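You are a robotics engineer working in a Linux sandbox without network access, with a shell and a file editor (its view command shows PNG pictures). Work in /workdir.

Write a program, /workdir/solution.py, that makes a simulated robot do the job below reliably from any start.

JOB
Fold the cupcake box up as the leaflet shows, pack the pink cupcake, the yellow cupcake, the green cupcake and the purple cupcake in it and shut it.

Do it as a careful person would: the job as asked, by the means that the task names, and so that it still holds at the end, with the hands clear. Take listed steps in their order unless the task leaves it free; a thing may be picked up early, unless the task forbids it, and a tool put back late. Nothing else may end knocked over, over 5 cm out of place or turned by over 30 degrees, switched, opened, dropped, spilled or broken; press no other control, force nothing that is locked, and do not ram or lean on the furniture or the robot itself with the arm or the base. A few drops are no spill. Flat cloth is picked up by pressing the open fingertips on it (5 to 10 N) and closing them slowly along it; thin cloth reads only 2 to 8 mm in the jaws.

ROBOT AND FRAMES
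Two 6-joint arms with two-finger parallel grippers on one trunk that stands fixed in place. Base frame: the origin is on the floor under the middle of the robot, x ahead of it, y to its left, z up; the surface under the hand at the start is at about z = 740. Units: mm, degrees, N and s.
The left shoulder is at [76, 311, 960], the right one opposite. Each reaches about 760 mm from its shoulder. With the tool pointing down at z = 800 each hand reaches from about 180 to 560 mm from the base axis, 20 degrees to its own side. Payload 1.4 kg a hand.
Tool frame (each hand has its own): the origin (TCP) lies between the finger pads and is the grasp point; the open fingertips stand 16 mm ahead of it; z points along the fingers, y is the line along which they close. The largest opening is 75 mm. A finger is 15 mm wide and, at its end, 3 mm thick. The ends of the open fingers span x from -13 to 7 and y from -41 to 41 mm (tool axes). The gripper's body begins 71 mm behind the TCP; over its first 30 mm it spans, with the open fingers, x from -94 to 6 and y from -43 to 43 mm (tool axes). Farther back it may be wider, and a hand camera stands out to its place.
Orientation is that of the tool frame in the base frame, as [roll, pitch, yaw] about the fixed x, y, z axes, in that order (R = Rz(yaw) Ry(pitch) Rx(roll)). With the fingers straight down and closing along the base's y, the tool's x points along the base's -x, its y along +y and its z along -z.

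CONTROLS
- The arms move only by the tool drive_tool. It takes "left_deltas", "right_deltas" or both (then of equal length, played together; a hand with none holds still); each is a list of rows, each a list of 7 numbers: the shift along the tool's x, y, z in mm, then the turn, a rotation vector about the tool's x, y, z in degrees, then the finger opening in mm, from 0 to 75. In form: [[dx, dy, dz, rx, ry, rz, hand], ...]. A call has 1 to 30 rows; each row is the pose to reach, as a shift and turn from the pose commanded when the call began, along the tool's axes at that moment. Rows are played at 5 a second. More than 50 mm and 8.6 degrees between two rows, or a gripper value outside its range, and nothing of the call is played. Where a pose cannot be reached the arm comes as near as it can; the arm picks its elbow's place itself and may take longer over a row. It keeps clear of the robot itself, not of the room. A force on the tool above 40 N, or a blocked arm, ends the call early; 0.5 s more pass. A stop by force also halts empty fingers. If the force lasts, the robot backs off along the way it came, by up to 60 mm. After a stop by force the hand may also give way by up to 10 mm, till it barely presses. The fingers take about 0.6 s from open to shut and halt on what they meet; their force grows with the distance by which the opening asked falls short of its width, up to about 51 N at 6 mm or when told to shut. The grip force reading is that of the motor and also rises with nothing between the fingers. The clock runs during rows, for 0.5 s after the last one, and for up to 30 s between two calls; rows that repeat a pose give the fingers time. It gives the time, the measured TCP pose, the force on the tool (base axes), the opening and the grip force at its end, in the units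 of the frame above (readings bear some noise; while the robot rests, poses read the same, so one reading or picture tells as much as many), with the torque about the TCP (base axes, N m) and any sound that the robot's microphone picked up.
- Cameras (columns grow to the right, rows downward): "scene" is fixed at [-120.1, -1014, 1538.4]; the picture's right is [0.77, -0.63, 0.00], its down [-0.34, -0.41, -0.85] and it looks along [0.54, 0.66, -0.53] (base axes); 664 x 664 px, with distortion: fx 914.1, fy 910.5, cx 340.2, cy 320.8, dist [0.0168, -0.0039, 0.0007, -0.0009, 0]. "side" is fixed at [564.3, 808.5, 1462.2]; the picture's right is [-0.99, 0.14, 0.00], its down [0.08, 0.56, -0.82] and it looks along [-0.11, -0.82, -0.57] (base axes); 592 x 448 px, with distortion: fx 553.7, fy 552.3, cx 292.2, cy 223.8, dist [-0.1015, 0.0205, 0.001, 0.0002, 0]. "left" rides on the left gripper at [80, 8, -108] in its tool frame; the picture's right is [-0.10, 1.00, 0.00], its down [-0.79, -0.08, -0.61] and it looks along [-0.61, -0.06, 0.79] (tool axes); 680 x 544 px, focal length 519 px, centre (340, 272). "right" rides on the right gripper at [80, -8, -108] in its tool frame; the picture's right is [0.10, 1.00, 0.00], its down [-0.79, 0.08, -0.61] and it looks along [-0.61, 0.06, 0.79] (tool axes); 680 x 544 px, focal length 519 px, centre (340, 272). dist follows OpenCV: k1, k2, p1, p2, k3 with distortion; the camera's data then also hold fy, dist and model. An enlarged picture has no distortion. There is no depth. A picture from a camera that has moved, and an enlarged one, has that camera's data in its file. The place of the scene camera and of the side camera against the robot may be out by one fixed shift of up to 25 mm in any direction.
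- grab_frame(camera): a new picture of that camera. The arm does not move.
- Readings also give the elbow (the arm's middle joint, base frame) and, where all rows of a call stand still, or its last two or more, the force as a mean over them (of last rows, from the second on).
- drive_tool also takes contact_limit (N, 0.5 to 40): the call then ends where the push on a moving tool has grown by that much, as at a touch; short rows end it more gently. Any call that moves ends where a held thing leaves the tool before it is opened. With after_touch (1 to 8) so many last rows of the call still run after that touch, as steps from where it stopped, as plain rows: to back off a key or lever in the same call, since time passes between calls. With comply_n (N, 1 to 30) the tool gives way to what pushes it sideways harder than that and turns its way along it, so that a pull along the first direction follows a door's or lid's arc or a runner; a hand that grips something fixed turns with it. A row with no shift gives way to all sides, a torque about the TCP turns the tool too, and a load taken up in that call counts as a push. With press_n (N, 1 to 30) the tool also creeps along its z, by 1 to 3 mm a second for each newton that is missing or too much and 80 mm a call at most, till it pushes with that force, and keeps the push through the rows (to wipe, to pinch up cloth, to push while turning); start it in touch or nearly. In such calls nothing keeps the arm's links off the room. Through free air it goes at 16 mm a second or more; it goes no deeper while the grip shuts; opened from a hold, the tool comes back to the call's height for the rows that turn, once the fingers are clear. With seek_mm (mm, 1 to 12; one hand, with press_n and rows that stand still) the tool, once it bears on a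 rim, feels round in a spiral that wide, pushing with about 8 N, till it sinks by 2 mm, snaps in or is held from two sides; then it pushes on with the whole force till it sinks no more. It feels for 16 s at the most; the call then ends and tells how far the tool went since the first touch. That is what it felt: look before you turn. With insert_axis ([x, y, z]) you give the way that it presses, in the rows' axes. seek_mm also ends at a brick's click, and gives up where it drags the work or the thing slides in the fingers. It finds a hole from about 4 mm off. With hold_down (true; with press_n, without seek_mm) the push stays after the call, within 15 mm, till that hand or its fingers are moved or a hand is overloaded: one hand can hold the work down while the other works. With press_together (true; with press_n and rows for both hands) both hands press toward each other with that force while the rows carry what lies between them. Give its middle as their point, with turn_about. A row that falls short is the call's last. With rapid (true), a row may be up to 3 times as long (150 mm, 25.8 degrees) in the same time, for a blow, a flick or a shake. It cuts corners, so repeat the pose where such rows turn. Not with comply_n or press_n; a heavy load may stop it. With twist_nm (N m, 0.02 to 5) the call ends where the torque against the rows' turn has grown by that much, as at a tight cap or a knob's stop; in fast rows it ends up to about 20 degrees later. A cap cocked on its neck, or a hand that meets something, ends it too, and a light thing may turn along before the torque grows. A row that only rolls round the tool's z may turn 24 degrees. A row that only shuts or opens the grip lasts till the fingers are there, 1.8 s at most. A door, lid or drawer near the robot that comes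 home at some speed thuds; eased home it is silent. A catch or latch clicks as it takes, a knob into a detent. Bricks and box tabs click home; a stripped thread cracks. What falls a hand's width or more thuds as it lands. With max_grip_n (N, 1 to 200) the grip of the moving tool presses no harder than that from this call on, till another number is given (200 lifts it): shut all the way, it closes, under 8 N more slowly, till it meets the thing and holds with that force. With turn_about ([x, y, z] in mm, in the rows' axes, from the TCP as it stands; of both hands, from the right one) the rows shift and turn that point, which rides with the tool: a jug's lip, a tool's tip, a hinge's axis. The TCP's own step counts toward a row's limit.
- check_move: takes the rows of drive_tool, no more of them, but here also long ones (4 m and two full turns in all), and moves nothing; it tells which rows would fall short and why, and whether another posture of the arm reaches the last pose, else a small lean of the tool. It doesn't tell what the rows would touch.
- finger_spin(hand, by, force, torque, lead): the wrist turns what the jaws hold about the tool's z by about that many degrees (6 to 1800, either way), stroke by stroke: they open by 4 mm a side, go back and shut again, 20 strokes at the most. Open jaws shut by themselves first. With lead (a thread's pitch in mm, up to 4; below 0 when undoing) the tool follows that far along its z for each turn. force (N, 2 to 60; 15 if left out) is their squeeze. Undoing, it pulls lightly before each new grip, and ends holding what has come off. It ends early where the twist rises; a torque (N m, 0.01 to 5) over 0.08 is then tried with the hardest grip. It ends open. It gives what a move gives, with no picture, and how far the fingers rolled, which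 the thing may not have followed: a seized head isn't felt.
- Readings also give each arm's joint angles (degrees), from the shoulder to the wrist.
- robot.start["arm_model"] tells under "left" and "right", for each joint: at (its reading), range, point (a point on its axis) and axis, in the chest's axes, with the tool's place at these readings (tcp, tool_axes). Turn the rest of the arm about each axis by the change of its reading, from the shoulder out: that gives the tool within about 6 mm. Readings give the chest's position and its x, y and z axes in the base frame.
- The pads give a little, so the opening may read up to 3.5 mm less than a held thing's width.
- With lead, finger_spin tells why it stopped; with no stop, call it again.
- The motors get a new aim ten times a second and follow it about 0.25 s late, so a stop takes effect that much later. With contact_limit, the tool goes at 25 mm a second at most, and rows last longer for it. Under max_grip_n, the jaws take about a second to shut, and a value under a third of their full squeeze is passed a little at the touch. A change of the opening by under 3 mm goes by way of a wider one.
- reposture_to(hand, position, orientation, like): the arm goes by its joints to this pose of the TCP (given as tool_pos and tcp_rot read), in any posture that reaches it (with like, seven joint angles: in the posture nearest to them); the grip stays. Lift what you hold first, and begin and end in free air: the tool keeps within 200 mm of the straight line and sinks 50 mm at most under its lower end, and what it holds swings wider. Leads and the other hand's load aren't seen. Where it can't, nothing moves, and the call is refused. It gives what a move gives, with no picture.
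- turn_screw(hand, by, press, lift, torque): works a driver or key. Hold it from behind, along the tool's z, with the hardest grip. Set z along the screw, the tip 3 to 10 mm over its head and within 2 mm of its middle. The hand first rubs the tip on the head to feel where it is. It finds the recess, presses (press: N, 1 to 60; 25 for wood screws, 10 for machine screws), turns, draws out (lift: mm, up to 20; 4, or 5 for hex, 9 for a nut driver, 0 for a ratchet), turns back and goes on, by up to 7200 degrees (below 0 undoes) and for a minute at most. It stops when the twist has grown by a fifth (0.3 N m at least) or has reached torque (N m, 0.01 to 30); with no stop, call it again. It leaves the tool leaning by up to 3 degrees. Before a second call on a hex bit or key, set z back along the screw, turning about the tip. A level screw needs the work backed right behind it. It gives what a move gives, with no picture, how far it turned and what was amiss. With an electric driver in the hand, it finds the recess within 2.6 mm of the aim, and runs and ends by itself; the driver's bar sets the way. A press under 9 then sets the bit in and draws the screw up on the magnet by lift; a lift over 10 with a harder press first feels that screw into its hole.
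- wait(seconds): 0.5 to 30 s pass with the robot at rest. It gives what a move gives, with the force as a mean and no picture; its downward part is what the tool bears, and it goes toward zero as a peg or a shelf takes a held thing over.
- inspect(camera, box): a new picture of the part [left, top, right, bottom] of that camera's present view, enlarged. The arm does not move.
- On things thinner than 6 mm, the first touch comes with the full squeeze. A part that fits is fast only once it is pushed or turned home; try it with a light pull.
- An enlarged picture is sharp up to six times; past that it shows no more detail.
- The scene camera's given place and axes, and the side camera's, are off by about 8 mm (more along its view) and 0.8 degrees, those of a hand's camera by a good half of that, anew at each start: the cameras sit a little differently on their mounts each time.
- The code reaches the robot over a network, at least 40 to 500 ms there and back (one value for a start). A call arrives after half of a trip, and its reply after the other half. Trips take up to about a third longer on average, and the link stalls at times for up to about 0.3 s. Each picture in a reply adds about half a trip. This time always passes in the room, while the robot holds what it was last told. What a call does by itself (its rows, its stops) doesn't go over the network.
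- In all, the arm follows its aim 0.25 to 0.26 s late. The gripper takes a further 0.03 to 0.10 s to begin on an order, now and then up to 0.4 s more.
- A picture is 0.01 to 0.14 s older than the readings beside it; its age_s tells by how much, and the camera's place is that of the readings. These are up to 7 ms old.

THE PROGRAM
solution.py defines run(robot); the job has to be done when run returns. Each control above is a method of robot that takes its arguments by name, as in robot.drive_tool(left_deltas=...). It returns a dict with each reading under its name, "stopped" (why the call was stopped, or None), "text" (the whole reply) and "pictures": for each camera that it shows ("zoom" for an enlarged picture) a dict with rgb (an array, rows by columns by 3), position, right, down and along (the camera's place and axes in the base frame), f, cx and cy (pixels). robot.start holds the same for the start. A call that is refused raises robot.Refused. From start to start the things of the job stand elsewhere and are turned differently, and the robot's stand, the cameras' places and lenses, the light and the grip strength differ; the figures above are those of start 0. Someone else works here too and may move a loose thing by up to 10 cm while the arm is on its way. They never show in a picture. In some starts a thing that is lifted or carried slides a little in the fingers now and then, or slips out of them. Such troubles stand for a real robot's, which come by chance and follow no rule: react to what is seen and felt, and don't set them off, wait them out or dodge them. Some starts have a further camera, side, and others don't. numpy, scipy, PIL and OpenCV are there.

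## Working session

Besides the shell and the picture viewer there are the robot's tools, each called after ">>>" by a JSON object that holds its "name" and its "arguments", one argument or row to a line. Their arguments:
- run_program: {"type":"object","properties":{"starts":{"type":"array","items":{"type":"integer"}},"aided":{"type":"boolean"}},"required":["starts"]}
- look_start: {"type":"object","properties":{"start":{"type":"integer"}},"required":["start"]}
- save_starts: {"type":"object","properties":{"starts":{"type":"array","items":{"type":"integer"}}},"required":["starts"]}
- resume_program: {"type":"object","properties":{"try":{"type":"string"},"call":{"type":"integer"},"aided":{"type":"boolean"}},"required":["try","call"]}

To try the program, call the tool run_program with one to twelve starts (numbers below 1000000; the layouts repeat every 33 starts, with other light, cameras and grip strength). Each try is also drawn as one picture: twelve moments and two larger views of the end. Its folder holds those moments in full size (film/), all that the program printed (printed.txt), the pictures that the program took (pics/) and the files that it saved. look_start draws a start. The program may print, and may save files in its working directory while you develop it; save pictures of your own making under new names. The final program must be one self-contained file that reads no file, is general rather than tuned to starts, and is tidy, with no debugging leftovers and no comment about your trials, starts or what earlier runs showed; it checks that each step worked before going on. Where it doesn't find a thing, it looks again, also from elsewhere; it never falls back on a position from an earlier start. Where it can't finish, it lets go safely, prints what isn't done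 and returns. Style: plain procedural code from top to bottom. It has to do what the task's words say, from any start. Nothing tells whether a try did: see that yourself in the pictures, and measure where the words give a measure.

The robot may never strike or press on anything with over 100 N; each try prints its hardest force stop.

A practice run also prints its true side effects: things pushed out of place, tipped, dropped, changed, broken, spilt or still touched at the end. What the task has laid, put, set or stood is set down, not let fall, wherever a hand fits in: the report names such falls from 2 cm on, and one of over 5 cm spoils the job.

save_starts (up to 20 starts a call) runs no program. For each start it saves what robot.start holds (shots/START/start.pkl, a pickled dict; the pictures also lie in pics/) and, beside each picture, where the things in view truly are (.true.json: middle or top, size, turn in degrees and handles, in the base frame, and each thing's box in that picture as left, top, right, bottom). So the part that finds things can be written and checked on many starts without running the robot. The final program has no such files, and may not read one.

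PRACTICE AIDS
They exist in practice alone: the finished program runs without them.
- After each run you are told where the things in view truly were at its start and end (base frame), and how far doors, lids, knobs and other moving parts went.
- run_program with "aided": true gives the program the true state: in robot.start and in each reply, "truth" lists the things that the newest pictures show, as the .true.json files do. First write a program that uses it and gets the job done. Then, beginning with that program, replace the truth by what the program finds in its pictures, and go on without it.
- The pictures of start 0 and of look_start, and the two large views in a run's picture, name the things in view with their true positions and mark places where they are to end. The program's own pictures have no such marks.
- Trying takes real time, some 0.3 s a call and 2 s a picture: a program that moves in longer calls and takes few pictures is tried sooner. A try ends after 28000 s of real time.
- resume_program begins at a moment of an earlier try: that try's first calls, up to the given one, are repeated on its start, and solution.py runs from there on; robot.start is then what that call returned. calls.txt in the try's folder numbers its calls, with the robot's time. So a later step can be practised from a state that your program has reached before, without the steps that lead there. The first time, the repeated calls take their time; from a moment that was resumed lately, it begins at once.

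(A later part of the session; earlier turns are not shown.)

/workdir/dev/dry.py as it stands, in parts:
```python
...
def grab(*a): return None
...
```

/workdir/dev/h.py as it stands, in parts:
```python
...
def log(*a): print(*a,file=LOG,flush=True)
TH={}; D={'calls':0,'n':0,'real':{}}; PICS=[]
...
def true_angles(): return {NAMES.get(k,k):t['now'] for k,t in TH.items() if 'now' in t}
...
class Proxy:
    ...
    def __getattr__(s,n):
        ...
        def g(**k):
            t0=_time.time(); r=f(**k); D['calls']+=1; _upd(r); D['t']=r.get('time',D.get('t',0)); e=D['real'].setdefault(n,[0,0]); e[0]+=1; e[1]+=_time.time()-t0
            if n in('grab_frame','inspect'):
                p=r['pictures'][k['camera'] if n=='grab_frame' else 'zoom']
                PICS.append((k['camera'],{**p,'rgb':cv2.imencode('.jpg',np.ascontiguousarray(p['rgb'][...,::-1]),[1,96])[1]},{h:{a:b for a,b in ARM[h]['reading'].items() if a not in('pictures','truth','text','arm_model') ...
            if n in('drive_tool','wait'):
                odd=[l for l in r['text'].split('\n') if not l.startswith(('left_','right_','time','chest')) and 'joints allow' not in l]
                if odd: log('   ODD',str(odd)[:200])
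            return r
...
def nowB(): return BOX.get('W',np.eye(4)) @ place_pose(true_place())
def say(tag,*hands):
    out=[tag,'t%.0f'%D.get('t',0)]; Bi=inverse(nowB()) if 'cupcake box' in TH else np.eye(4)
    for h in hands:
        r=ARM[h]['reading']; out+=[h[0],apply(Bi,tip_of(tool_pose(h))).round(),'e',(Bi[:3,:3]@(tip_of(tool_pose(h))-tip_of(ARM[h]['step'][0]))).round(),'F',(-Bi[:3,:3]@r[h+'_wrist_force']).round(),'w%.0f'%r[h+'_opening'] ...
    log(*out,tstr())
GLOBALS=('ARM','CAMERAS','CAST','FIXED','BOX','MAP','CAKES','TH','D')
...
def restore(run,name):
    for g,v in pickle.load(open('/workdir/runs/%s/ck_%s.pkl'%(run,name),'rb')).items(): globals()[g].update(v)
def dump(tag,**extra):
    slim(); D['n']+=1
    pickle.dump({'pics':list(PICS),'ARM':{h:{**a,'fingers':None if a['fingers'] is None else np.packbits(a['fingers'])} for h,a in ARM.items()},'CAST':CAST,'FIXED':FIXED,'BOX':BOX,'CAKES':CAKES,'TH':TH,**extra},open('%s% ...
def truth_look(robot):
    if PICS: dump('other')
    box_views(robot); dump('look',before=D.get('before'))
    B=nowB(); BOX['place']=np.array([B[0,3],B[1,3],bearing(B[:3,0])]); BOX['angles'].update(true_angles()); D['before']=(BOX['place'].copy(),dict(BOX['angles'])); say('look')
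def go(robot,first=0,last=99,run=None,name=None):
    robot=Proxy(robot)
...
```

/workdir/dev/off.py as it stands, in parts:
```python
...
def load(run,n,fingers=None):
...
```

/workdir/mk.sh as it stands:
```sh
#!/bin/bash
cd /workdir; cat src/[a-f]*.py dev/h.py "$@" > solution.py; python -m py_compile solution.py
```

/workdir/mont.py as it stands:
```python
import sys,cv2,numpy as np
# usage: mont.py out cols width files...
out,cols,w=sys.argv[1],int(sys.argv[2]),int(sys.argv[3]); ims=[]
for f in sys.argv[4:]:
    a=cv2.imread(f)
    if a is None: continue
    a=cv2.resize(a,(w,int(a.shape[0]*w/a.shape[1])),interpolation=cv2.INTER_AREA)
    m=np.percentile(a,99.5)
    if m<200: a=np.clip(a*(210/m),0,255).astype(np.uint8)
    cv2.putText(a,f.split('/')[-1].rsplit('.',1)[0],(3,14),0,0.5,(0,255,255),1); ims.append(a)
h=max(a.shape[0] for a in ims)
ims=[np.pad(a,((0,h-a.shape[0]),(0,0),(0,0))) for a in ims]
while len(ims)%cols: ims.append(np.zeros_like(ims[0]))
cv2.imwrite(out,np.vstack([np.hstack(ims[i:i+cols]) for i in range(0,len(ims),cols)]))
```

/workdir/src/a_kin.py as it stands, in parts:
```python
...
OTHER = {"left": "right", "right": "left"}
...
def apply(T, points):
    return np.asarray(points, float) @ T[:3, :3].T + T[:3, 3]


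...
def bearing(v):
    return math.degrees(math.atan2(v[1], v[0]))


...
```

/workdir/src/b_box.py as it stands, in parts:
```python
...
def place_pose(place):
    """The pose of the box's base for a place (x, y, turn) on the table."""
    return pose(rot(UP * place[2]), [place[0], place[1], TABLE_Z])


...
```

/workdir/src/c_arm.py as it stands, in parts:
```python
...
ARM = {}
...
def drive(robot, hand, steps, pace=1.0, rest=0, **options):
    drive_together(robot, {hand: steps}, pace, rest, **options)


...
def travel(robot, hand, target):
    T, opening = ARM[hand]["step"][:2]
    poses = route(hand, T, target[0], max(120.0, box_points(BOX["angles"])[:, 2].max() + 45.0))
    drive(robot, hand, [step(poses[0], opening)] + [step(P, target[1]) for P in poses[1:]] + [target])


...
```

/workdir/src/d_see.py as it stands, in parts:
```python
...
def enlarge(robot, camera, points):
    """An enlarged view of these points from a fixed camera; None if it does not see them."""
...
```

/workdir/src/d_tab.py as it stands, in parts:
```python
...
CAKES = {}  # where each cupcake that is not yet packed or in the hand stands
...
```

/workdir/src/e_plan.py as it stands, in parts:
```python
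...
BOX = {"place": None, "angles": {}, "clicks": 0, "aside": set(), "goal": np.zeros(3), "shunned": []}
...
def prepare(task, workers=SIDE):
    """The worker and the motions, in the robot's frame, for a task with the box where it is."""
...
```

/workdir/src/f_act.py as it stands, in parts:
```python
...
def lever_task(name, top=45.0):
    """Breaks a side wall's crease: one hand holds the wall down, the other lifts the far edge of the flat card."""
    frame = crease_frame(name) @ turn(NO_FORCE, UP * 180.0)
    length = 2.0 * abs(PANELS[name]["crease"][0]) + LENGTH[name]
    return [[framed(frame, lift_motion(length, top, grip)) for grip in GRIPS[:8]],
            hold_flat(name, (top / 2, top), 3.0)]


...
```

>>> {"name": "run_program", "arguments": {
  "starts": [0,16,5,1],
  "aided": true
}}

```text
start 0: the program ran to its end; ended at 737 s after 317 calls; force stops 1, the hardest at 40 N; side effects: none; picture: runs/073_start0/film.png
truly, at the start (base frame, mm): cupcake box middle [473.0, -168.0, 741.0], turned -163.0 degrees; pink cupcake middle [511.0, 173.0, 761.0], turned -126.0 degrees; cupcake box inside top [473.0, -170.0, 743.0], turned -163.0 degrees; yellow cupcake middle [498.0, 83.0, 761.0], turned -34.0 degrees; green cupcake middle [591.0, 31.0, 761.0], turned -16.0 degrees; purple cupcake middle [621.0, 151.0, 761.0], turned -171.0 degrees; cupcake box right front ear middle [343.0, -94.0, 741.0], turned to -0.0 degrees (shut 90.0, open 0.0); cupcake box right side middle [374.0, -198.0, 741.0], turned to -0.0 degrees (shut 90.0, open 0.0); cupcake box front wall middle [442.0, -64.0, 741.0], turned to -0.0 degrees (shut 90.0, open 0.0); cupcake box wall top middle [433.0, -36.0, 741.0], turned to -0.0 degrees (shut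 90.0, open 0.0); cupcake box inner wall middle [425.0, -8.0, 741.0], turned to -0.0 degrees (shut 90.0, open 0.0); cupcake box right back ear middle [405.0, -301.0, 741.0], turned to 0.0 degrees (shut 90.0, open 0.0); cupcake box back wall middle [504.0, -272.0, 741.0], turned to -0.0 degrees (shut 90.0, open 0.0); cupcake box left front ear middle [541.0, -36.0, 741.0], turned to -0.0 degrees (shut 90.0, open 0.0); cupcake box left side middle [572.0, -139.0, 741.0], turned to -0.0 degrees (shut 90.0, open 0.0); cupcake box right lid wing middle [445.0, -400.0, 741.0], turned to 0.0 degrees (shut 90.0, open 0.0)
truly, at the end (base frame, mm): cupcake box middle [412.0, 18.0, 741.0], turned -106.0 degrees; pink cupcake middle [584.0, 296.0, 761.0], turned -126.0 degrees; cupcake box inside top [414.0, 17.0, 743.0], turned -106.0 degrees; yellow cupcake middle [365.0, 296.0, 761.0], turned -87.0 degrees; green cupcake middle [585.0, 215.0, 761.0], turned 43.0 degrees; purple cupcake middle [501.0, 294.0, 761.0], turned -112.0 degrees; cupcake box left front ear middle [334.0, 135.0, 764.0], turned to 0.1 degrees (shut 90.0, open 0.0); cupcake box right side middle [383.0, -81.0, 745.0], turned to 7.6 degrees (shut 90.0, open 0.0); cupcake box right back ear middle [486.0, -111.0, 745.0], turned to 0.6 degrees (shut 90.0, open 0.0); cupcake box inner wall middle [251.0, 65.0, 742.0], turned to -0.0 degrees (shut 90.0, open 0.0); cupcake box right front ear middle [280.0, -51.0, 745.0], turned to 0.8 degrees (shut 90.0, open 0.0); cupcake box wall top middle [279.0, 57.0, 742.0], turned to 0.1 degrees (shut 90.0, open 0.0); cupcake box left side middle [438.0, 105.0, 764.0], turned to 57.7 degrees (shut 90.0, open 0.0); cupcake box front wall middle [308.0, 48.0, 742.0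], turned to 0.2 degrees (shut 90.0, open 0.0)
truly, parts that move: cupcake box right front ear turns from 90 (shut) to 0 (open) degrees: -0 at the start, -0 to 1 on the way, 0.8 at the end; cupcake box right side turns from 90 (shut) to 0 (open) degrees: -0 at the start, -0.1 to 24.6 on the way, 7.6 at the end; cupcake box front wall turns from 90 (shut) to 0 (open) degrees: -0 at the start, -0 to 1 on the way, 0.2 at the end; cupcake box wall top turns from 90 (shut) to 0 (open) degrees: -0 at the start, -0 to 0.1 on the way, 0.1 at the end; cupcake box inner wall turns from 90 (shut) to 0 (open) degrees: -0 at the start, -0 to -0 on the way, -0 at the end; cupcake box right back ear turns from 90 (shut) to 0 (open) degrees: 0 at the start, 0 to 0.7 on the way, 0.6 at the end; cupcake box back wall turns from 90 (shut) to 0 (open) degrees: -0 at the start, -1 to 14 on the way, -0 at the end; cupcake box left front ear turns from 90 (shut) to 0 (open) degrees: -0 at the start, -0 to 0.2 on the way, 0.1 at the end
Trying again: the box cannot be moved that way
Trying again: an arm was held up: stopped in row 6 (right hand): the force on the tool passed its limit at 40 N (the readings are from after the stop); the commanded pose is now the measured one

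start 16: the program ran to its end; ended at 38 s after 19 calls; force stops 0; side effects: none; picture: runs/073_start16/film.png
truly, at the start (base frame, mm): cupcake box middle [340.0, -202.0, 741.0], turned -57.0 degrees; pink cupcake middle [680.0, 144.0, 761.0], turned 165.0 degrees; cupcake box inside top [341.0, -201.0, 743.0], turned -57.0 degrees; yellow cupcake middle [366.0, 39.0, 761.0], turned 138.0 degrees; green cupcake middle [558.0, 85.0, 761.0], turned -34.0 degrees; purple cupcake middle [708.0, 2.0, 761.0], turned 148.0 degrees; cupcake box right side middle [397.0, -288.0, 741.0], turned to -0.0 degrees (shut 90.0, open 0.0); cupcake box right front ear middle [307.0, -347.0, 741.0], turned to -0.0 degrees (shut 90.0, open 0.0); cupcake box front wall middle [250.0, -261.0, 741.0], turned to -0.0 degrees (shut 90.0, open 0.0); cupcake box right back ear middle [487.0, -228.0, 741.0], turned to 0.0 degrees (shut 90.0, open 0.0); cupcake box back wall middle [430.0, -142.0, 741.0], turned to -0.0 degrees (shut 90.0, open 0.0); cupcake box wall top middle [225.0, -278.0, 741.0], turned to -0.0 degrees (shut 90.0, open 0.0); cupcake box left side middle [283.0, -116.0, 741.0], turned to -0.0 degrees (shut 90.0, open 0.0); cupcake box inner wall middle [200.0, -294.0, 741.0], turned to -0.0 degrees (shut 90.0, open 0.0); cupcake box left front ear middle [194.0, -175.0, 741.0], turned to -0.0 degrees (shut 90.0, open 0.0); cupcake box left back ear middle [373.0, -56.0, 741.0], turned to 0.0 degrees (shut 90.0, open 0.0)
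truly, at the end (base frame, mm): cupcake box middle [340.0, -202.0, 741.0], turned -57.0 degrees; pink cupcake middle [680.0, 144.0, 761.0], turned 165.0 degrees; cupcake box inside top [341.0, -201.0, 743.0], turned -57.0 degrees; yellow cupcake middle [366.0, 39.0, 761.0], turned 138.0 degrees; green cupcake middle [558.0, 85.0, 761.0], turned -34.0 degrees; purple cupcake middle [708.0, 2.0, 761.0], turned 148.0 degrees; cupcake box left front ear middle [194.0, -175.0, 741.0], turned to -0.0 degrees (shut 90.0, open 0.0); cupcake box inner wall middle [200.0, -294.0, 741.0], turned to -0.0 degrees (shut 90.0, open 0.0); cupcake box wall top middle [225.0, -278.0, 741.0], turned to -0.0 degrees (shut 90.0, open 0.0); cupcake box left side middle [283.0, -116.0, 741.0], turned to -0.0 degrees (shut 90.0, open 0.0); cupcake box front wall middle [250.0, -261.0, 741.0], turned to -0.0 degrees (shut 90.0, open 0.0); cupcake box right front ear middle [307.0, -347.0, 741.0], turned to -0.0 degrees (shut 90.0, open 0.0); stapler arm middle [267.0, -792.0, 781.0], turned to -0.0 degrees (shut 0.0, open 9.0); leaflet middle [500.0, -518.0, 873.0], turned -131.0 degrees; stapler middle [267.0, -791.0, 756.0], turned -120.0 degrees; cupcake box left back ear middle [373.0, -56.0, 741.0], turned to 0.0 degrees (shut 90.0, open 0.0)
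truly, parts that move: cupcake box right side turns from 90 (shut) to 0 (open) degrees: -0 at the start, -0 to -0 on the way, -0 at the end; cupcake box right front ear turns from 90 (shut) to 0 (open) degrees: -0 at the start, -0 to -0 on the way, -0 at the end; cupcake box front wall turns from 90 (shut) to 0 (open) degrees: -0 at the start, -0 to -0 on the way, -0 at the end; cupcake box right back ear turns from 90 (shut) to 0 (open) degrees: 0 at the start, 0 to 0 on the way, 0 at the end; cupcake box back wall turns from 90 (shut) to 0 (open) degrees: -0 at the start, -0 to -0 on the way, -0 at the end; cupcake box wall top turns from 90 (shut) to 0 (open) degrees: -0 at the start, -0 to -0 on the way, -0 at the end; cupcake box left side turns from 90 (shut) to 0 (open) degrees: -0 at the start, -0 to -0 on the way, -0 at the end; cupcake box inner wall turns from 90 (shut) to 0 (open) degrees: -0 at the start, -0 to -0 on the way, -0 at the end

start 5: the program ran to its end; ended at 67 s after 29 calls; force stops 0; side effects: none; picture: runs/073_start5/film.png
truly, at the start (base frame, mm): cupcake box middle [370.0, -254.0, 741.0], turned 121.0 degrees; pink cupcake middle [360.0, 31.0, 761.0], turned 31.0 degrees; cupcake box inside top [368.0, -255.0, 743.0], turned 121.0 degrees; yellow cupcake middle [566.0, 182.0, 761.0], turned 70.0 degrees; green cupcake middle [521.0, 47.0, 761.0], turned -130.0 degrees; purple cupcake middle [704.0, -49.0, 761.0], turned 96.0 degrees; cupcake box right side middle [316.0, -166.0, 741.0], turned to -0.0 degrees (shut 90.0, open 0.0); cupcake box right back ear middle [224.0, -222.0, 741.0], turned to 0.0 degrees (shut 90.0, open 0.0); cupcake box back wall middle [277.0, -311.0, 741.0], turned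 to -0.0 degrees (shut 90.0, open 0.0); cupcake box right front ear middle [408.0, -110.0, 741.0], turned to -0.0 degrees (shut 90.0, open 0.0); cupcake box front wall middle [462.0, -198.0, 741.0], turned to -0.0 degrees (shut 90.0, open 0.0); cupcake box right lid wing middle [138.0, -287.0, 741.0], turned to 0.0 degrees (shut 90.0, open 0.0); cupcake box wall top middle [488.0, -182.0, 741.0], turned to -0.0 degrees (shut 90.0, open 0.0); cupcake box lid middle [189.0, -364.0, 741.0], turned to 0.0 degrees (shut 90.0, open 0.0); cupcake box left side middle [424.0, -342.0, 741.0], turned to -0.0 degrees (shut 90.0, open 0.0); cupcake box left back ear middle [332.0, -398.0, 741.0], turned to 0.0 degrees (shut 90.0, open 0.0)
truly, at the end (base frame, mm): cupcake box middle [370.0, -254.0, 741.0], turned 121.0 degrees; pink cupcake middle [360.0, 31.0, 761.0], turned 31.0 degrees; cupcake box inside top [368.0, -255.0, 743.0], turned 121.0 degrees; yellow cupcake middle [566.0, 182.0, 761.0], turned 70.0 degrees; green cupcake middle [521.0, 47.0, 761.0], turned -130.0 degrees; purple cupcake middle [704.0, -49.0, 761.0], turned 96.0 degrees; cupcake box right lid wing middle [138.0, -287.0, 741.0], turned to 0.0 degrees (shut 90.0, open 0.0); cupcake box lid middle [189.0, -364.0, 741.0], turned to 0.0 degrees (shut 90.0, open 0.0); cupcake box right back ear middle [224.0, -222.0, 741.0], turned to 0.0 degrees (shut 90.0, open 0.0); cupcake box back wall middle [277.0, -311.0, 741.0], turned to -0.0 degrees (shut 90.0, open 0.0); cupcake box lid flap middle [106.0, -416.0, 741.0], turned to 0.0 degrees (shut 90.0, open 0.0); cupcake box left lid wing middle [235.0, -445.0, 741.0], turned to 0.0 degrees (shut 90.0, open 0.0); cupcake box left back ear middle [332.0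, -398.0, 741.0], turned to 0.0 degrees (shut 90.0, open 0.0); cupcake box right side middle [316.0, -166.0, 741.0], turned to -0.0 degrees (shut 90.0, open 0.0); cupcake box left side middle [424.0, -342.0, 741.0], turned to -0.0 degrees (shut 90.0, open 0.0); cupcake box right front ear middle [408.0, -110.0, 741.0], turned to -0.0 degrees (shut 90.0, open 0.0)
truly, parts that move: cupcake box right side turns from 90 (shut) to 0 (open) degrees: -0 at the start, -0 to -0 on the way, -0 at the end; cupcake box right back ear turns from 90 (shut) to 0 (open) degrees: 0 at the start, 0 to 0 on the way, 0 at the end; cupcake box back wall turns from 90 (shut) to 0 (open) degrees: -0 at the start, -0 to -0 on the way, -0 at the end; cupcake box right front ear turns from 90 (shut) to 0 (open) degrees: -0 at the start, -0 to -0 on the way, -0 at the end; cupcake box front wall turns from 90 (shut) to 0 (open) degrees: -0 at the start, -0 to -0 on the way, -0 at the end; cupcake box right lid wing turns from 90 (shut) to 0 (open) degrees: 0 at the start, 0 to 0 on the way, 0 at the end; cupcake box wall top turns from 90 (shut) to 0 (open) degrees: -0 at the start, -0 to -0 on the way, -0 at the end; cupcake box lid turns from 90 (shut) to 0 (open) degrees: 0 at the start, 0 to 0 on the way, 0 at the end

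start 1: the program ran to its end; ended at 690 s after 266 calls; force stops 0; side effects: none; picture: runs/073_start1/film.png
truly, at the start (base frame, mm): cupcake box middle [524.0, -277.0, 741.0], turned 143.0 degrees; pink cupcake middle [457.0, -34.0, 761.0], turned -40.0 degrees; cupcake box inside top [523.0, -279.0, 743.0], turned 143.0 degrees; yellow cupcake middle [528.0, -52.0, 761.0], turned -82.0 degrees; green cupcake middle [622.0, 226.0, 761.0], turned 130.0 degrees; purple cupcake middle [637.0, 50.0, 761.0], turned 148.0 degrees; cupcake box right side middle [441.0, -215.0, 741.0], turned to -0.0 degrees (shut 90.0, open 0.0); cupcake box right back ear middle [377.0, -302.0, 741.0], turned to 0.0 degrees (shut 90.0, open 0.0); cupcake box right front ear middle [506.0, -130.0, 741.0], turned to -0.0 degrees (shut 90.0, open 0.0); cupcake box right lid wing middle [321.0, -393.0, 741.0], turned to 0.0 degrees (shut 90.0, open 0.0); cupcake box back wall middle [459.0, -364.0, 741.0], turned to -0.0 degrees (shut 90.0, open 0.0); cupcake box front wall middle [589.0, -191.0, 741.0], turned to -0.0 degrees (shut 90.0, open 0.0); cupcake box lid middle [397.0, -446.0, 741.0], turned to 0.0 degrees (shut 90.0, open 0.0); cupcake box wall top middle [607.0, -167.0, 741.0], turned to -0.0 degrees (shut 90.0, open 0.0); cupcake box inner wall middle [625.0, -143.0, 741.0], turned to -0.0 degrees (shut 90.0, open 0.0)
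truly, at the end (base frame, mm): cupcake box middle [474.0, -82.0, 742.0], turned 105.0 degrees; pink cupcake middle [468.0, 246.0, 761.0], turned -41.0 degrees; cupcake box inside top [472.0, -83.0, 743.0], turned 105.0 degrees; yellow cupcake middle [349.0, 251.0, 761.0], turned -2.0 degrees; green cupcake middle [622.0, 226.0, 761.0], turned 130.0 degrees; purple cupcake middle [543.0, 248.0, 761.0], turned 149.0 degrees; cupcake box left lid wing middle [290.0, -226.0, 742.0], turned to 1.3 degrees (shut 90.0, open 0.0); cupcake box left back ear middle [396.0, -209.0, 742.0], turned to 0.3 degrees (shut 90.0, open 0.0); cupcake box lid middle [269.0, -136.0, 741.0], turned to -0.0 degrees (shut 90.0, open 0.0); cupcake box left side middle [500.0, -182.0, 742.0], turned to -0.0 degrees (shut 90.0, open 0.0); cupcake box back wall middle [369.0, -110.0, 742.0], turned to 0.0 degrees (shut 90.0, open 0.0); cupcake box lid flap middle [174.0, -161.0, 741.0], turned to -0.4 degrees (shut 90.0, open 0.0)
truly, parts that move: cupcake box right side turns from 90 (shut) to 0 (open) degrees: -0 at the start, -0 to 0.5 on the way, 0.5 at the end; cupcake box right back ear turns from 90 (shut) to 0 (open) degrees: 0 at the start, 0 to 0.2 on the way, -0 at the end; cupcake box right front ear turns from 90 (shut) to 0 (open) degrees: -0 at the start, -0 to 0.2 on the way, -0 at the end; cupcake box right lid wing turns from 90 (shut) to 0 (open) degrees: 0 at the start, 0 to 0.1 on the way, 0.1 at the end; cupcake box back wall turns from 90 (shut) to 0 (open) degrees: -0 at the start, -0 to 0.6 on the way, 0 at the end; cupcake box front wall turns from 90 (shut) to 0 (open) degrees: -0 at the start, -0 to 0.1 on the way, 0.1 at the end; cupcake box lid turns from 90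 (shut) to 0 (open) degrees: 0 at the start, -1.1 to 0 on the way, -0 at the end; cupcake box wall top turns from 90 (shut) to 0 (open) degrees: -0 at the start, -0 to 0.2 on the way, 0.1 at the end
```

```bash
cd /workdir; cat > sl.sh <<'E'
#!/bin/bash
# sl.sh run [width]
cd /workdir; cat runs/$1/log.txt | sed 's/\.0\b//g; s/\. / /g; s/\.\]/]/g; s/  */ /g; s/, /,/g; s/\[ /[/g; s/-0\b\([] ]\)/0\1/g' | cut -c1-${2:-170}
E
./sl.sh 073_start16 260; ./sl.sh 073_start5 260; ./sl.sh 073_start0 | sed -n '/MARK 1/,$p' | grep -v '^near\|^left\|^ way' | head -120
```

```text
blank [328 -200 -56] 0.72
 ODD ["left hand out of reach,approached as far as the arm can: row 7 (row 7: the arm would meet the robot's body; short by 16 mm and 1 degrees)"]
FAILED find the box and the cupcakes an arm was held up: it fell short
end t38 l [-213 -224 231] e [0 0 0] F [1 0 0] w75 r [175 -352 259] e [0 0 0] F [-1 0 0] w75 box(340,-202,741,-57 t0) pi(680,144,761 t0) ye(366,39,761 t0) gr(558,85,761 t0) pu(708,2,761 t0) 
MARK end call 19 t38 {'drive_tool': (10,27),'grab_frame': (9,10)} cpu 4
blank [384 -268 124] 0.77
 ODD ["right hand out of reach,approached as far as the arm can: row 9 (row 9: the arm would meet the robot's body; short by 3 mm and 5 degrees)"]
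FAILED find the box and the cupcakes an arm was held up: it fell short
end t66 l [482 -199 281] e [0 0 0] F [0 0 0] w75 r [69 199 205] e [0 0 0] F [1 -1 1] w75 box(370,-254,741,121 t0) pi(360,31,761 t0) ye(566,182,761 t0) gr(521,47,761 t0) pu(704,-49,761 t0) 
MARK end call 29 t66 {'drive_tool': (16,49),'grab_frame': (13,14)} cpu 8
MARK 1 call 101 t236 {'drive_tool': (61,136),'grab_frame': (30,34),'inspect': (10,13)} cpu 27
== lever_task ('left side',) t236
 place [470 -170 -163] -> [[360,-120,-120]] 0.6s
work t250 r [8 26 4] e [5 0 0] F [3 -2 -6] w0 box(366,-122,741,-161 t0) 
look t260 
 carried 1 [364 -123 -161] for [360 -120 -163]
hold t273 r [0 277 2] e [0 2 -1] F [0 0 -6] w0 box(366,-122,742,-161 t0) 
work t285 l [-48 -115 3] e [3 -7 0] F [2 -2 -6] w0 r [-29 281 3] e [-7 2 -1] F [-3 0 -3] w0 box(355,-122,742,-135 t0) 
look t302 box(354,-122,741,-135 t0) 
 carried 2 [352 -123 -135] for [361 -121 -132]
hold t313 l [-114 -2 0] e [1 -2 -4] F [5 2 -15] w0 
work t330 r [94 13 141] e [2 13 -10] F [-6 0 -2] w0 l [-94 -1 1] e [1 -1 -4] F [5 2 -16] w0 box(368,-108,794,-135 t43) rs=8 B=14 ls=42 
look t350 box(354,-121,742,-135 t0) B=0 ls=15 
== fold_task ('left side',104) t350
 place [352 -122 -135] -> [[360,-120,-120]] 0.5s
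TROUBLE the box cannot be moved that way
state t350 l [-223 -327 300] e [0 0 1] F [0 0 -1] w75 r [144 120 316] e [1 1 -2] F [0 -1 0] w74 
look t350 
== fold_task ('left side',104) t350
 place [352 -122 -135] -> [[360,-40,-135]] 0.4s
work t364 r [-11 17 7] e [-4 -4 1] F [-2 -1 -3] w0 box(364,-50,741,-137 t0) 
look t373 
 carried 1 [361 -52 -137] for [360 -40 -135]
take t386 l [-111 -2 31] e [1 0 0] F [1 -2 -3] w2 box(355,-61,741,-137 t0) ls=40 
work t390 l [-68 1 46] e [5 1 4] F [1 1 -4] w2 box(354,-60,742,-137 t0) ls=101 
look t403 
== tilt_task ('right side',45) t403
 place [354 -60 -138] -> [[440,0,-120]] 1.1s
take t414 l [-83 -33 36] e [1 4 2] F [0 0 -1] w2 box(357,-60,742,-138 t0) ls=78 
work t416 l [-89 -34 37] e [8 -1 2] F [0 2 0] w2 box(427,-8,742,-123 t0) 
look t426 
 carried 1 [426 -9 -123] for [440 0 -120]
hold t438 r [116 1 2] e [1 1 -2] F [-2 1 -16] w0 box(427,-8,741,-123 t0) 
take t447 l [-84 -38 36] e [-2 2 2] F [2 -1 -2] w2 box(428,-7,741,-123 t0) ls=78 
work t450 l [-58 -38 138] e [-14 2 -6] F [2 3 1] w2 r [103 1 6] e [1 1 1] F [-7 -1 -21] w0 box(420,-19,798,-123 t35) rs=21 B=3 ls=60 
look t467 
== fold_task ('right side',104) t467
 place [421 -13 -123] -> [[440,0,-120]] 0.6s
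take t477 l [-85 -35 37] e [-1 2 3] F [0 0 -2] w2 box(424,-14,742,-123 t0) ls=78 
work t479 l [-88 -35 37] e [7 0 3] F [0 2 0] w2 box(431,-8,742,-122 t0) 
look t485 
 carried 1 [430 -9 -122] for [440 0 -120]
take t499 r [143 11 19] e [14 -4 -15] F [0 1 1] w0 box(442,16,742,-127 t0) rs=5 
work t503 r [83 12 38] e [-2 1 -9] F [-4 1 0] w0 
look t517 
== tilt_task ('right side',45) t517
 place [441 14 -127] -> [] 0.9s
hold t530 r [117 1 2] e [2 1 -2] F [-2 0 -15] w0 box(442,16,743,-127 t1) rs=1 
take t539 l [-84 -38 36] e [-1 2 1] F [1 -1 0] w2 box(443,16,742,-127 t0) ls=78 
work t542 l [-58 -37 139] e [-12 3 -4] F [2 -1 2] w2 r [101 -1 5] e [1 1 0] F [-7 1 -21] w0 box(433,4,798,-126 t37) rs=25 B=3 ls=57 lbe=2 
look t560 
== fold_task ('right side',104) t560
 place [435 10 -127] -> [[440,0,-120]] 0.2s
take t570 l [-85 -34 38] e [-2 4 3] F [1 -1 -1] w2 box(439,10,742,-127 t0) ls=78 
work t572 l [-86 -34 38] e [0 2 3] F [1 0 -3] w2 box(439,-1,742,-121 t0) 
look t579 
 carried 1 [438 -2 -121] for [440 0 -120]
take t592 r [133 -2 18] e [13 -5 -15] F [0 0 -1] w0 box(448,15,741,-122 t0) rs=8 
work t596 r [77 4 35] e [0 2 -10] F [-4 2 -1] w0 
look t610 
== fold_task ('right side',104) t610
 place [447 13 -122] -> [] 0.3s
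 ODD ['stops so far: 1,the hardest at 40 N','stopped in row 6 (right hand): the force on the tool passed its limit at 40 N (the readings are from after the stop); the com
TROUBLE an arm was held up: stopped in row 6 (right hand): the force on the tool passed its limit at 40 N (the readings are from after the stop); the commanded pose is no
state t622 l [-128 -314 351] e [0 0 0] F [0 0 1] w75 r [126 0 22] e [0 0 0] F [-1 0 0] w45 
 ODD ['stops so far: 1,the hardest at 40 N']
 ODD ['stops so far: 1,the hardest at 40 N']
 ODD ['stops so far: 1,the hardest at 40 N']
look t630 
== fold_task ('right side',104) t630
 place [447 13 -122] -> [[400,0,-105]] 0.4s
 ODD ['stops so far: 1,the hardest at 40 N']
 ODD ['stops so far: 1,the hardest at 40 N']
 ODD ['stops so far: 1,the hardest at 40 N']
take t641 l [-85 -34 38] e [-1 2 4] F [0 0 -1] w2 box(449,14,741,-122 t0) ls=78 
 ODD ['stops so far: 1,the hardest at 40 N']
work t643 l [-85 -34 39] e [0 6 5] F [0 -2 -1] w2 box(405,-2,743,-105 t1) 
 ODD ['stops so far: 1,the hardest at 40 N']
 ODD ['stops so far: 1,the hardest at 40 N']
look t649 
 carried 1 [404 -5 -105] for [400 0 -105]
 ODD ['stops so far: 1,the hardest at 40 N']
 ODD ['stops so far: 1,the hardest at 40 N']
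 ODD ['stops so far: 1,the hardest at 40 N']
 ODD ['stops so far: 1,the hardest at 40 N']
take t662 r [130 -6 21] e [9 -6 -14] F [0 0 0] w0 box(411,12,741,-106 t0) 
 ODD ['stops so far: 1,the hardest at 40 N']
work t666 r [75 0 37] e [-1 0 -10] F [-3 2 0] w0 
 ODD ['stops so far: 1,the hardest at 40 N']
 ODD ['stops so far: 1,the hardest at 40 N']
 ODD ['stops so far: 1,the hardest at 40 N']
look t682 
== fold_task ('right side',104) t682
 place [410 11 -106] -> [[400,0,-105]] 0.5s
 ODD ['stops so far: 1,the hardest at 40 N']
 ODD ['stops so far: 1,the hardest at 40 N']
 ODD ['stops so far: 1,the hardest at 40 N']
take t693 l [-86 -36 37] e [-1 2 3] F [0 0 -1] w2 box(412,10,742,-107 t0) ls=77 
 ODD ['stops so far: 1,the hardest at 40 N']
work t695 l [-85 -35 37] e [-2 5 3] F [1 -1 -3] w2 box(405,0,742,-105 t0) 
 ODD ['stops so far: 1,the hardest at 40 N']
 ODD ['stops so far: 1,the hardest at 40 N']
look t701 
 carried 1 [404 -2 -105] for [400 0 -105]
 ODD ['stops so far: 1,the hardest at 40 N']
 ODD ['stops so far: 1,the hardest at 40 N']
 ODD ['stops so far: 1,the hardest at 40 N']
 ODD ['stops so far: 1,the hardest at 40 N']
take t715 r [133 -6 22] e [8 -6 -14] F [0 1 0] w0 box(412,18,741,-106 t0) 
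 ODD ['stops so far: 1,the hardest at 40 N']
work t719 r [78 -1 37] e [-1 -1 -11] F [-2 1 0] w0 
 ODD ['stops so far: 1,the hardest at 40 N']
 ODD ['stops so far: 1,the hardest at 40 N']
 ODD ['stops so far: 1,the hardest at 40 N']
look t735 
FAILED fold the sides up it did not work in 7 tries
end t735 l [-218 -234 348] e [-1 1 -1] F [-1 0 0] w75 r [303 29 339] e [-3 0 -2] F [0 0 -1] w75 
MARK end call 317 t735 {'drive_tool': (197,602),'grab_frame': (66,77),'inspect': (46,59),'wait': (8,41)} cpu 42
```

```bash
cd /workdir; grep -n 'def hold_flat' -A6 runs/0{40,45,50,55,60}*/solution.py | cut -c1-190 | head -40; ./sl.sh 073_start1 | sed -n '/MARK 1/,$p' | grep -v '^left\|^ way\|^look\|stops so' | head -50
```

```text
runs/050_start10/solution.py:843:def hold_flat(name, tilts, sideways=0.0):
runs/050_start10/solution.py-844-    """Ways to hold a flap on the table, clear of the rest of the box as it is tilted about the flap's crease."""
runs/050_start10/solution.py-845-    panel = PANELS[name]
runs/050_start10/solution.py-846-    cloud = np.vstack([apply(turn(panel["crease"], -panel["axis"] * a), box_cloud(**{name: a})) for a in tilts])
runs/050_start10/solution.py-847-    point = panel["crease"] + panel["out"] * (LENGTH[name] * 0.6) + UP * CARD / 2
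runs/050_start10/solution.py-848-    return clear_of(cloud, press_motions(point, -UP * 16.0 - panel["out"] * sideways))
runs/050_start10/solution.py-849-
--
runs/055_start10/solution.py:859:def hold_flat(name, tilts, sideways=0.0):
runs/055_start10/solution.py-860-    """Ways to hold a flap on the table, clear of the rest of the box as it is tilted about the flap's crease."""
runs/055_start10/solution.py-861-    panel = PANELS[name]
runs/055_start10/solution.py-862-    point = panel["crease"] + panel["out"] * (LENGTH[name] * 0.65) + UP * CARD / 2
runs/055_start10/solution.py-863-    return clear_of(press_motions(point, -UP * 16.0 - panel["out"] * sideways),
runs/055_start10/solution.py-864-                    [box_state(turn(panel["crease"], -panel["axis"] * a), **{name: a}) for a in tilts])
runs/055_start10/solution.py-865-
--
runs/060_start10/solution.py:917:def hold_flat(name, tilts, sideways=0.0):
runs/060_start10/solution.py-918-    """Ways to hold a flap on the table, clear of the rest of the box as it is tilted about the flap's crease."""
runs/060_start10/solution.py-919-    panel = PANELS[name]
runs/060_start10/solution.py-920-    point = panel["crease"] + panel["out"] * ((LENGTH[name] - 15.0)) + UP * CARD / 2
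runs/060_start10/solution.py-921-    return clear_of(press_motions(point, -UP * 17.0 - panel["out"] * sideways, 0.35),
runs/060_start10/solution.py-922-                    [box_state(turn(panel["crease"], -panel["axis"] * a), **{name: a}) for a in tilts])
runs/060_start10/solution.py-923-
MARK 1 call 87 t188 {'drive_tool': (48,106),'grab_frame': (29,33),'inspect': (10,14)} cpu 25
== lever_task ('left side',) t188
 place [535 -268 144] -> [[480,-80,105]] 0.5s
near t200 r [1 31 3] e [1 1 -1] F [1 0 -8] w0 
work t204 r [23 13 3] e [6 -1 -1] F [0 -2 -5] w0 box(477,-109,741,148 t0) 
 carried 1 [484 -101 149] for [480 -80 144]
hold t230 r [-51 113 2] e [-1 3 -3] F [1 -1 -8] w0 
near t242 l [53 -110 2] e [3 0 -2] F [-1 0 -7] w0 
work t246 l [34 -118 3] e [3 -6 -1] F [-3 0 -3] w0 r [-32 126 2] e [4 5 -2] F [3 1 -5] w0 box(476,-84,741,112 t0) 
 carried 2 [483 -76 113] for [480 -80 105]
hold t279 r [-114 3 2] e [1 3 -3] F [6 -3 -16] w0 box(476,-84,741,112 t0) 
near t292 l [133 2 4] e [0 2 2] F [-10 1 -4] w0 box(476,-84,742,112 t0) 
work t296 l [44 4 142] e [-27 4 -9] F [-4 -1 1] w0 r [-115 3 2] e [1 3 -3] F [4 -3 -17] w0 box(476,-83,741,112 t0) 
== lever_task ('left side',) t317
 place [483 -75 113] -> [[480,-80,105]] 0.4s
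hold t335 r [-51 114 1] e [-1 4 -3] F [0 2 -5] w0 box(476,-83,741,112 t0) 
near t344 l [49 -106 2] e [-1 4 -2] F [0 -1 -9] w0 
work t347 l [39 -106 4] e [-7 3 0] F [-3 -1 -4] w0 r [-48 119 1] e [1 5 -4] F [2 2 -8] w0 box(475,-86,741,105 t0) 
 carried 2 [480 -78 106] for [480 -80 105]
hold t379 r [-114 4 2] e [1 4 -2] F [4 -1 -16] w0 box(473,-86,741,105 t0) 
near t392 l [132 1 5] e [-1 1 2] F [-11 0 -5] w0 
work t396 l [43 5 142] e [-29 5 -9] F [-4 -2 1] w0 r [-114 4 2] e [1 4 -3] F [3 -2 -16] w0 
== lever_task ('left side',) t419
 place [480 -77 106] -> [] 0.5s
hold t433 r [-114 3 2] e [1 3 -2] F [6 -1 -18] w0 box(473,-85,741,105 t0) 
near t446 l [131 1 4] e [-2 1 2] F [-10 -1 -5] w0 
work t450 l [44 5 142] e [-28 5 -9] F [0 1 1] w0 r [-114 3 2] e [1 3 -2] F [5 -1 -18] w0 
== lever_task ('left side',) t473
 place [480 -77 106] -> [] 0.3s
hold t487 r [-113 4 2] e [2 4 -3] F [4 -1 -17] w0 box(473,-85,741,105 t0) 
near t500 l [131 2 4] e [-1 1 2] F [-8 0 -5] w0 box(473,-84,741,105 t0) 
work t504 l [42 6 142] e [-29 6 -8] F [-3 -1 0] w0 r [-114 4 2] e [2 4 -3] F [4 -1 -16] w0 
== lever_task ('left side',) t527
 place [481 -76 106] -> [] 0.8s
hold t541 r [-113 2 2] e [2 3 -2] F [3 -2 -18] w0 box(473,-84,741,105 t0) 
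near t553 l [132 1 4] e [-1 2 2] F [-10 -1 -4] w0 
work t557 l [44 6 142] e [-28 6 -9] F [-1 -1 0] w0 r [-113 3 2] e [2 3 -2] F [3 -1 -17] w0 box(474,-84,741,105 t0) 
== lever_task ('left side',) t580
 place [481 -75 106] -> [] 0.4s
hold t594 r [-115 3 2] e [0 3 -2] F [4 -4 -18] w0 box(474,-83,741,105 t0) 
near t607 l [131 1 4] e [-2 1 2] F [-12 -4 -6] w0 
work t611 l [44 6 142] e [-27 6 -9] F [-3 -2 1] w0 r [-115 3 2] e [0 3 -2] F [4 -2 -17] w0 
== lever_task ('left side',) t634
 place [481 -75 106] -> [] 0.5s
hold t649 r [-113 4 2] e [2 4 -3] F [3 -2 -18] w0 box(474,-83,741,105 t0) 
near t661 l [131 1 5] e [-1 1 2] F [-11 0 -5] w0 box(474,-82,741,105 t0) 
work t665 l [45 6 143] e [-26 6 -8] F [-3 -2 1] w0 r [-114 4 2] e [2 3 -3] F [3 -2 -17] w0 
FAILED fold the sides up it did not work in 7 tries
end t688 l [413 123 363] e [0 0 2] F [0 0 0] w75 r [-236 198 313] e [0 0 1] F [1 -1 0] w75 
MARK end call 266 t688 {'drive_tool': (180,609),'grab_frame': (49,57),'inspect': (30,37),'wait': (7,28)} cpu 41
```

```bash
cd /workdir && ./sl.sh 073_start1 | head -12; ./sl.sh 073_start1 | grep -A3 '^ way left' | tail -12; ./sl.sh 073_start0 | grep -B4 'work t330'; ./sl.sh 072_start4 | grep -B4 -A1 'ls=4'|head -8; grep -n . runs/073_start16/calls.txt | tail -3 | cut -c1-200
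```

```text
blank [504 -276 144] 0.82
sightings [5,6]
scene True
side True
place [535.3 -268 144.3] true [524 -277 143] {'pi': [-1,3],'ye': [-2,3],'gr': [-4,3],'pu': [-3,-1]}
left [-2.1 0.5 1 2.4 -1.7 1.9] [14.2 8 -0.5]
right [1.1 0 -0.4 -3 -0.6 1.4] [-3.4 -7.5 -1.8]
MARK 0 call 36 t70 {'drive_tool': (16,42),'grab_frame': (18,23),'inspect': (2,5)} cpu 20
aside green [618 240.3 740 ] None
look t70 box(524,-277,741,143 t0) pi(457,-34,761 t0) ye(528,-52,761 t0) gr(622,226,761 t0) pu(637,50,761 t0) 
aside purple [637.6 60.9 740 ] [540 260 740]
 transfer purple [637.6 60.9 740 ] [540 260 740] left 44 margin 12
near t553 l [132 1 4] e [-1 2 2] F [-10 -1 -4] w0 
work t557 l [44 6 142] e [-28 6 -9] F [-1 -1 0] w0 r [-113 3 2] e [2 3 -2] F [3 -1 -17] w0 box(474,-84,741,105 t0) 
--
 way left [6,37] margin 15
hold t594 r [-115 3 2] e [0 3 -2] F [4 -4 -18] w0 box(474,-83,741,105 t0) 
near t607 l [131 1 4] e [-2 1 2] F [-12 -4 -6] w0 
work t611 l [44 6 142] e [-27 6 -9] F [-3 -2 1] w0 r [-115 3 2] e [0 3 -2] F [4 -2 -17] w0 
--
 way left [6,37] margin 15
hold t649 r [-113 4 2] e [2 4 -3] F [3 -2 -18] w0 box(474,-83,741,105 t0) 
near t661 l [131 1 5] e [-1 1 2] F [-11 0 -5] w0 box(474,-82,741,105 t0) 
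work t665 l [45 6 143] e [-26 6 -8] F [-3 -2 1] w0 r [-114 4 2] e [2 3 -3] F [3 -2 -17] w0 
 carried 2 [352 -123 -135] for [361 -121 -132]
 way right [1,61] margin 11
hold t313 l [-114 -2 0] e [1 -2 -4] F [5 2 -15] w0 
near t325 r [132 12 -3] e [-1 12 -6] F [-11 -1 -1] w0 
work t330 r [94 13 141] e [2 13 -10] F [-6 0 -2] w0 l [-94 -1 1] e [1 -1 -4] F [5 2 -16] w0 box(368,-108,794,-135 t43) rs=8 B=14 ls=42 
17:17 35.9 s drive_tool
18:18 36.0 s grab_frame
19:19 38.3 s drive_tool
```

```bash
cd /workdir && python - <<'E'
p='dev/h.py'; s=open(p).read()
s=s.replace("""'CAKES':CAKES,'TH':TH,**extra}""","""'CAKES':CAKES,'TH':TH,'D':D,**extra}""")
s=s.replace("""if not l.startswith(('left_','right_','time','chest'))""","""if not l.startswith(('left_','right_','time','chest','stops so far'))""")
s=s.replace("""    B=nowB(); BOX['place']=np.array([B[0,3],B[1,3],bearing(B[:3,0])]); BOX['angles'].update(true_angles()); D['before']=(BOX['place'].copy(),dict(BOX['angles'])); say('look')
""","""    take_truth(); say('look n%d c%d'%(D['n'],D['calls']))
def take_truth():
    B=nowB(); BOX['place']=np.array([B[0,3],B[1,3],bearing(B[:3,0])]); BOX['angles'].update(true_angles()); D['before']=(BOX['place'].copy(),dict(BOX['angles']))
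def at_look(robot,run,n):
    restore(run,'0'); d=pickle.load(open('/workdir/runs/%s/look%03d.pkl'%(run,n),'rb'))
    for a in d['ARM'].values():
        if a['fingers'] is not None: a['fingers']=np.unpackbits(a['fingers']).reshape(544,680)>0
    for g in GLOBALS: globals()[g].update(d.get(g,{}))
    robot=Proxy(robot); take_truth(); return robot
def zoom(robot,name,point,r=45,cams=('scene','side')):
    for c in cams:
        v=grab(robot,c) if c in ARM else enlarge(robot,c,point+r*np.vstack([np.eye(3),-np.eye(3)]))
        if v is not None: cv2.imwrite('z_%s_%s.jpg'%(name,c),np.clip(v['rgb'][...,::-1],0,255))
""")
open(p,'w').write(s)
E
python - <<'E'
import pickle,glob
for f in sorted(glob.glob('/workdir/runs/073_start1/look*.pkl')):
    d=pickle.load(open(f,'rb')); print(f[-7:-4],d['ARM']['left']['reading']['time'],end='; ')
E
grep -E ' 41[89]\.' runs/073_start1/calls.txt
```

```text
002 69.7; 004 116.3; 006 149.8; 008 188.4; 009 215.9; 010 266.8; 011 317.2; 012 365.3; 013 419.1; 014 473.0; 015 526.6; 016 580.3; 017 634.3; 018 687.9; 167 419.1 s drive_tool
168 419.4 s inspect
```

```bash
cd /workdir && sed -n 167,173p runs/073_start1/calls.txt; cat > dev/e20.py <<'E'
look=truth_look
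def run(robot):
    robot=at_look(robot,'073_start1',13)
    hand,(above,near,take,work,leave),help=prepare(lever_task('left side')); helper=OTHER[hand]
    travel(robot,helper,help[0][0]); drive(robot,helper,help[0][1:],0.6); drive(robot,helper,help[1],0.2)
    travel(robot,hand,above[0])
    P=apply(place_pose(BOX['place']),[130,0,8])
    for i,s in enumerate(near+work[:3]):
        drive(robot,hand,[s],0.18); say('s%d'%i,hand)
        if i in(1,3,4): zoom(robot,str(i),P,30,('scene','side'))
E
./mk.sh dev/e20.py
```

```text
167 419.1 s drive_tool
168 419.4 s inspect
169 420.0 s grab_frame
170 420.5 s grab_frame
171 420.9 s inspect
172 427.4 s drive_tool
173 428.9 s drive_tool
```

>>> {"name": "resume_program", "arguments": {
  "try": "073_start1",
  "call": 171,
  "aided": true
}}

```text
start 1: the program ran to its end; ended at 453 s after 15 calls; force stops 0; side effects: cake box right side is still touched; cake box left side is still touched; picture: runs/074_start1/film.png
truly, at the start (base frame, mm): cupcake box middle [524.0, -277.0, 741.0], turned 143.0 degrees; pink cupcake middle [457.0, -34.0, 761.0], turned -40.0 degrees; cupcake box inside top [523.0, -279.0, 743.0], turned 143.0 degrees; yellow cupcake middle [528.0, -52.0, 761.0], turned -82.0 degrees; green cupcake middle [622.0, 226.0, 761.0], turned 130.0 degrees; purple cupcake middle [637.0, 50.0, 761.0], turned 148.0 degrees; cupcake box right side middle [441.0, -215.0, 741.0], turned to -0.0 degrees (shut 90.0, open 0.0); cupcake box right back ear middle [377.0, -302.0, 741.0], turned to 0.0 degrees (shut 90.0, open 0.0); cupcake box right front ear middle [506.0, -130.0, 741.0], turned to -0.0 degrees (shut 90.0, open 0.0); cupcake box right lid wing middle [321.0, -393.0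, 741.0], turned to 0.0 degrees (shut 90.0, open 0.0); cupcake box back wall middle [459.0, -364.0, 741.0], turned to -0.0 degrees (shut 90.0, open 0.0); cupcake box front wall middle [589.0, -191.0, 741.0], turned to -0.0 degrees (shut 90.0, open 0.0); cupcake box lid middle [397.0, -446.0, 741.0], turned to 0.0 degrees (shut 90.0, open 0.0); cupcake box wall top middle [607.0, -167.0, 741.0], turned to -0.0 degrees (shut 90.0, open 0.0); cupcake box inner wall middle [625.0, -143.0, 741.0], turned to -0.0 degrees (shut 90.0, open 0.0)
truly, at the end (base frame, mm): cupcake box middle [474.0, -86.0, 754.0], turned 105.0 degrees; pink cupcake middle [468.0, 246.0, 761.0], turned -41.0 degrees; cupcake box inside top [472.0, -87.0, 756.0], turned 105.0 degrees; yellow cupcake middle [349.0, 251.0, 761.0], turned -2.0 degrees; green cupcake middle [622.0, 226.0, 761.0], turned 130.0 degrees; purple cupcake middle [543.0, 248.0, 761.0], turned 149.0 degrees; cupcake box left side middle [500.0, -185.0, 742.0], turned to 9.2 degrees (shut 90.0, open 0.0); cupcake box right side middle [448.0, 12.0, 773.0], turned to 3.3 degrees (shut 90.0, open 0.0); cupcake box left back ear middle [396.0, -212.0, 742.0], turned to 0.2 degrees (shut 90.0, open 0.0); cupcake box right back ear middle [344.0, -15.0, 773.0], turned to 0.0 degrees (shut 90.0, open 0.0); cupcake box right front ear middle [552.0, 39.0, 773.0], turned to 0.0 degrees (shut 90.0, open 0.0); cupcake box left front ear middle [604.0, -158.0, 742.0], turned to 0.2 degrees (shut 90.0, open 0.0); cupcake box back wall middle [369.0, -114.0, 756.0], turned to 2.7 degrees (shut 90.0, open 0.0); cupcake box front wall middle [579.0, -59.0, 754.0], turned to 0.1 degrees (shut 90.0, open 0.0); cupcake box wall top middle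 [607.0, -51.0, 754.0], turned to 0.2 degrees (shut 90.0, open 0.0); cupcake box left lid wing middle [290.0, -230.0, 746.0], turned to 1.2 degrees (shut 90.0, open 0.0)
truly, parts that move: cupcake box right side turns from 90 (shut) to 0 (open) degrees: -0 at the start, -0 to 3.3 on the way, 3.3 at the end; cupcake box right back ear turns from 90 (shut) to 0 (open) degrees: 0 at the start, 0 to 0.2 on the way, 0 at the end; cupcake box right front ear turns from 90 (shut) to 0 (open) degrees: -0 at the start, -0 to 0.2 on the way, 0 at the end; cupcake box right lid wing turns from 90 (shut) to 0 (open) degrees: 0 at the start, 0 to 0.1 on the way, 0.1 at the end; cupcake box back wall turns from 90 (shut) to 0 (open) degrees: -0 at the start, -0 to 2.7 on the way, 2.7 at the end; cupcake box front wall turns from 90 (shut) to 0 (open) degrees: -0 at the start, -0 to 0.1 on the way, 0.1 at the end; cupcake box lid turns from 90 (shut) to 0 (open) degrees: 0 at the start, -1.1 to 0 on the way, -1 at the end; cupcake box wall top turns from 90 (shut) to 0 (open) degrees: -0 at the start, -0 to 0.2 on the way, 0.2 at the end
[ WARN:0@557.836] global loadsave.cpp:1063 imwrite_ Unsupported depth image for selected encoder is fallbacked to CV_8U.
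```

```bash
cd /workdir; ./sl.sh 074_start1; python mont.py pics/m.png 3 400 runs/074_start1/z_{1,3,4}_scene.jpg runs/074_start1/z_{1,3,4}_side.jpg
```

```text
 way left [6,37] margin 14
s0 t442 l [143 -1 5] e [-2 -1 3] F [0 0 1] w0 box(473,-85,741,105 t0) pi(468,246,761 t0) ye(349,251,761 t0) gr(622,226,761 t0) pu(543,248,761 t0) 
s1 t444 l [144 1 3] e [-1 1 0] F [-1 -1 -4] w0 
s2 t448 l [131 -1 4] e [-2 -1 2] F [-9 0 -4] w0 
s3 t449 l [132 -1 5] e [-1 -1 3] F [-7 1 0] w0 box(473,-85,742,105 t0) 
s4 t451 l [131 0 21] e [-1 -1 -5] F [-7 0 1] w0 box(474,-85,747,105 t4) rs=2 ls=4 
s5 t453 l [130 -1 42] e [1 -1 -7] F [-7 0 0] w0 box(474,-86,754,105 t10) rs=3 B=3 ls=9 [ WARN:0@0.129] global loadsave.cpp:275 findDecoder imread_('runs/074_start1/z_1_side.jpg'): can't open/read file: check file path/integrity
[ WARN:0@0.129] global loadsave.cpp:275 findDecoder imread_('runs/074_start1/z_3_side.jpg'): can't open/read file: check file path/integrity
[ WARN:0@0.129] global loadsave.cpp:275 findDecoder imread_('runs/074_start1/z_4_side.jpg'): can't open/read file: check file path/integrity
```

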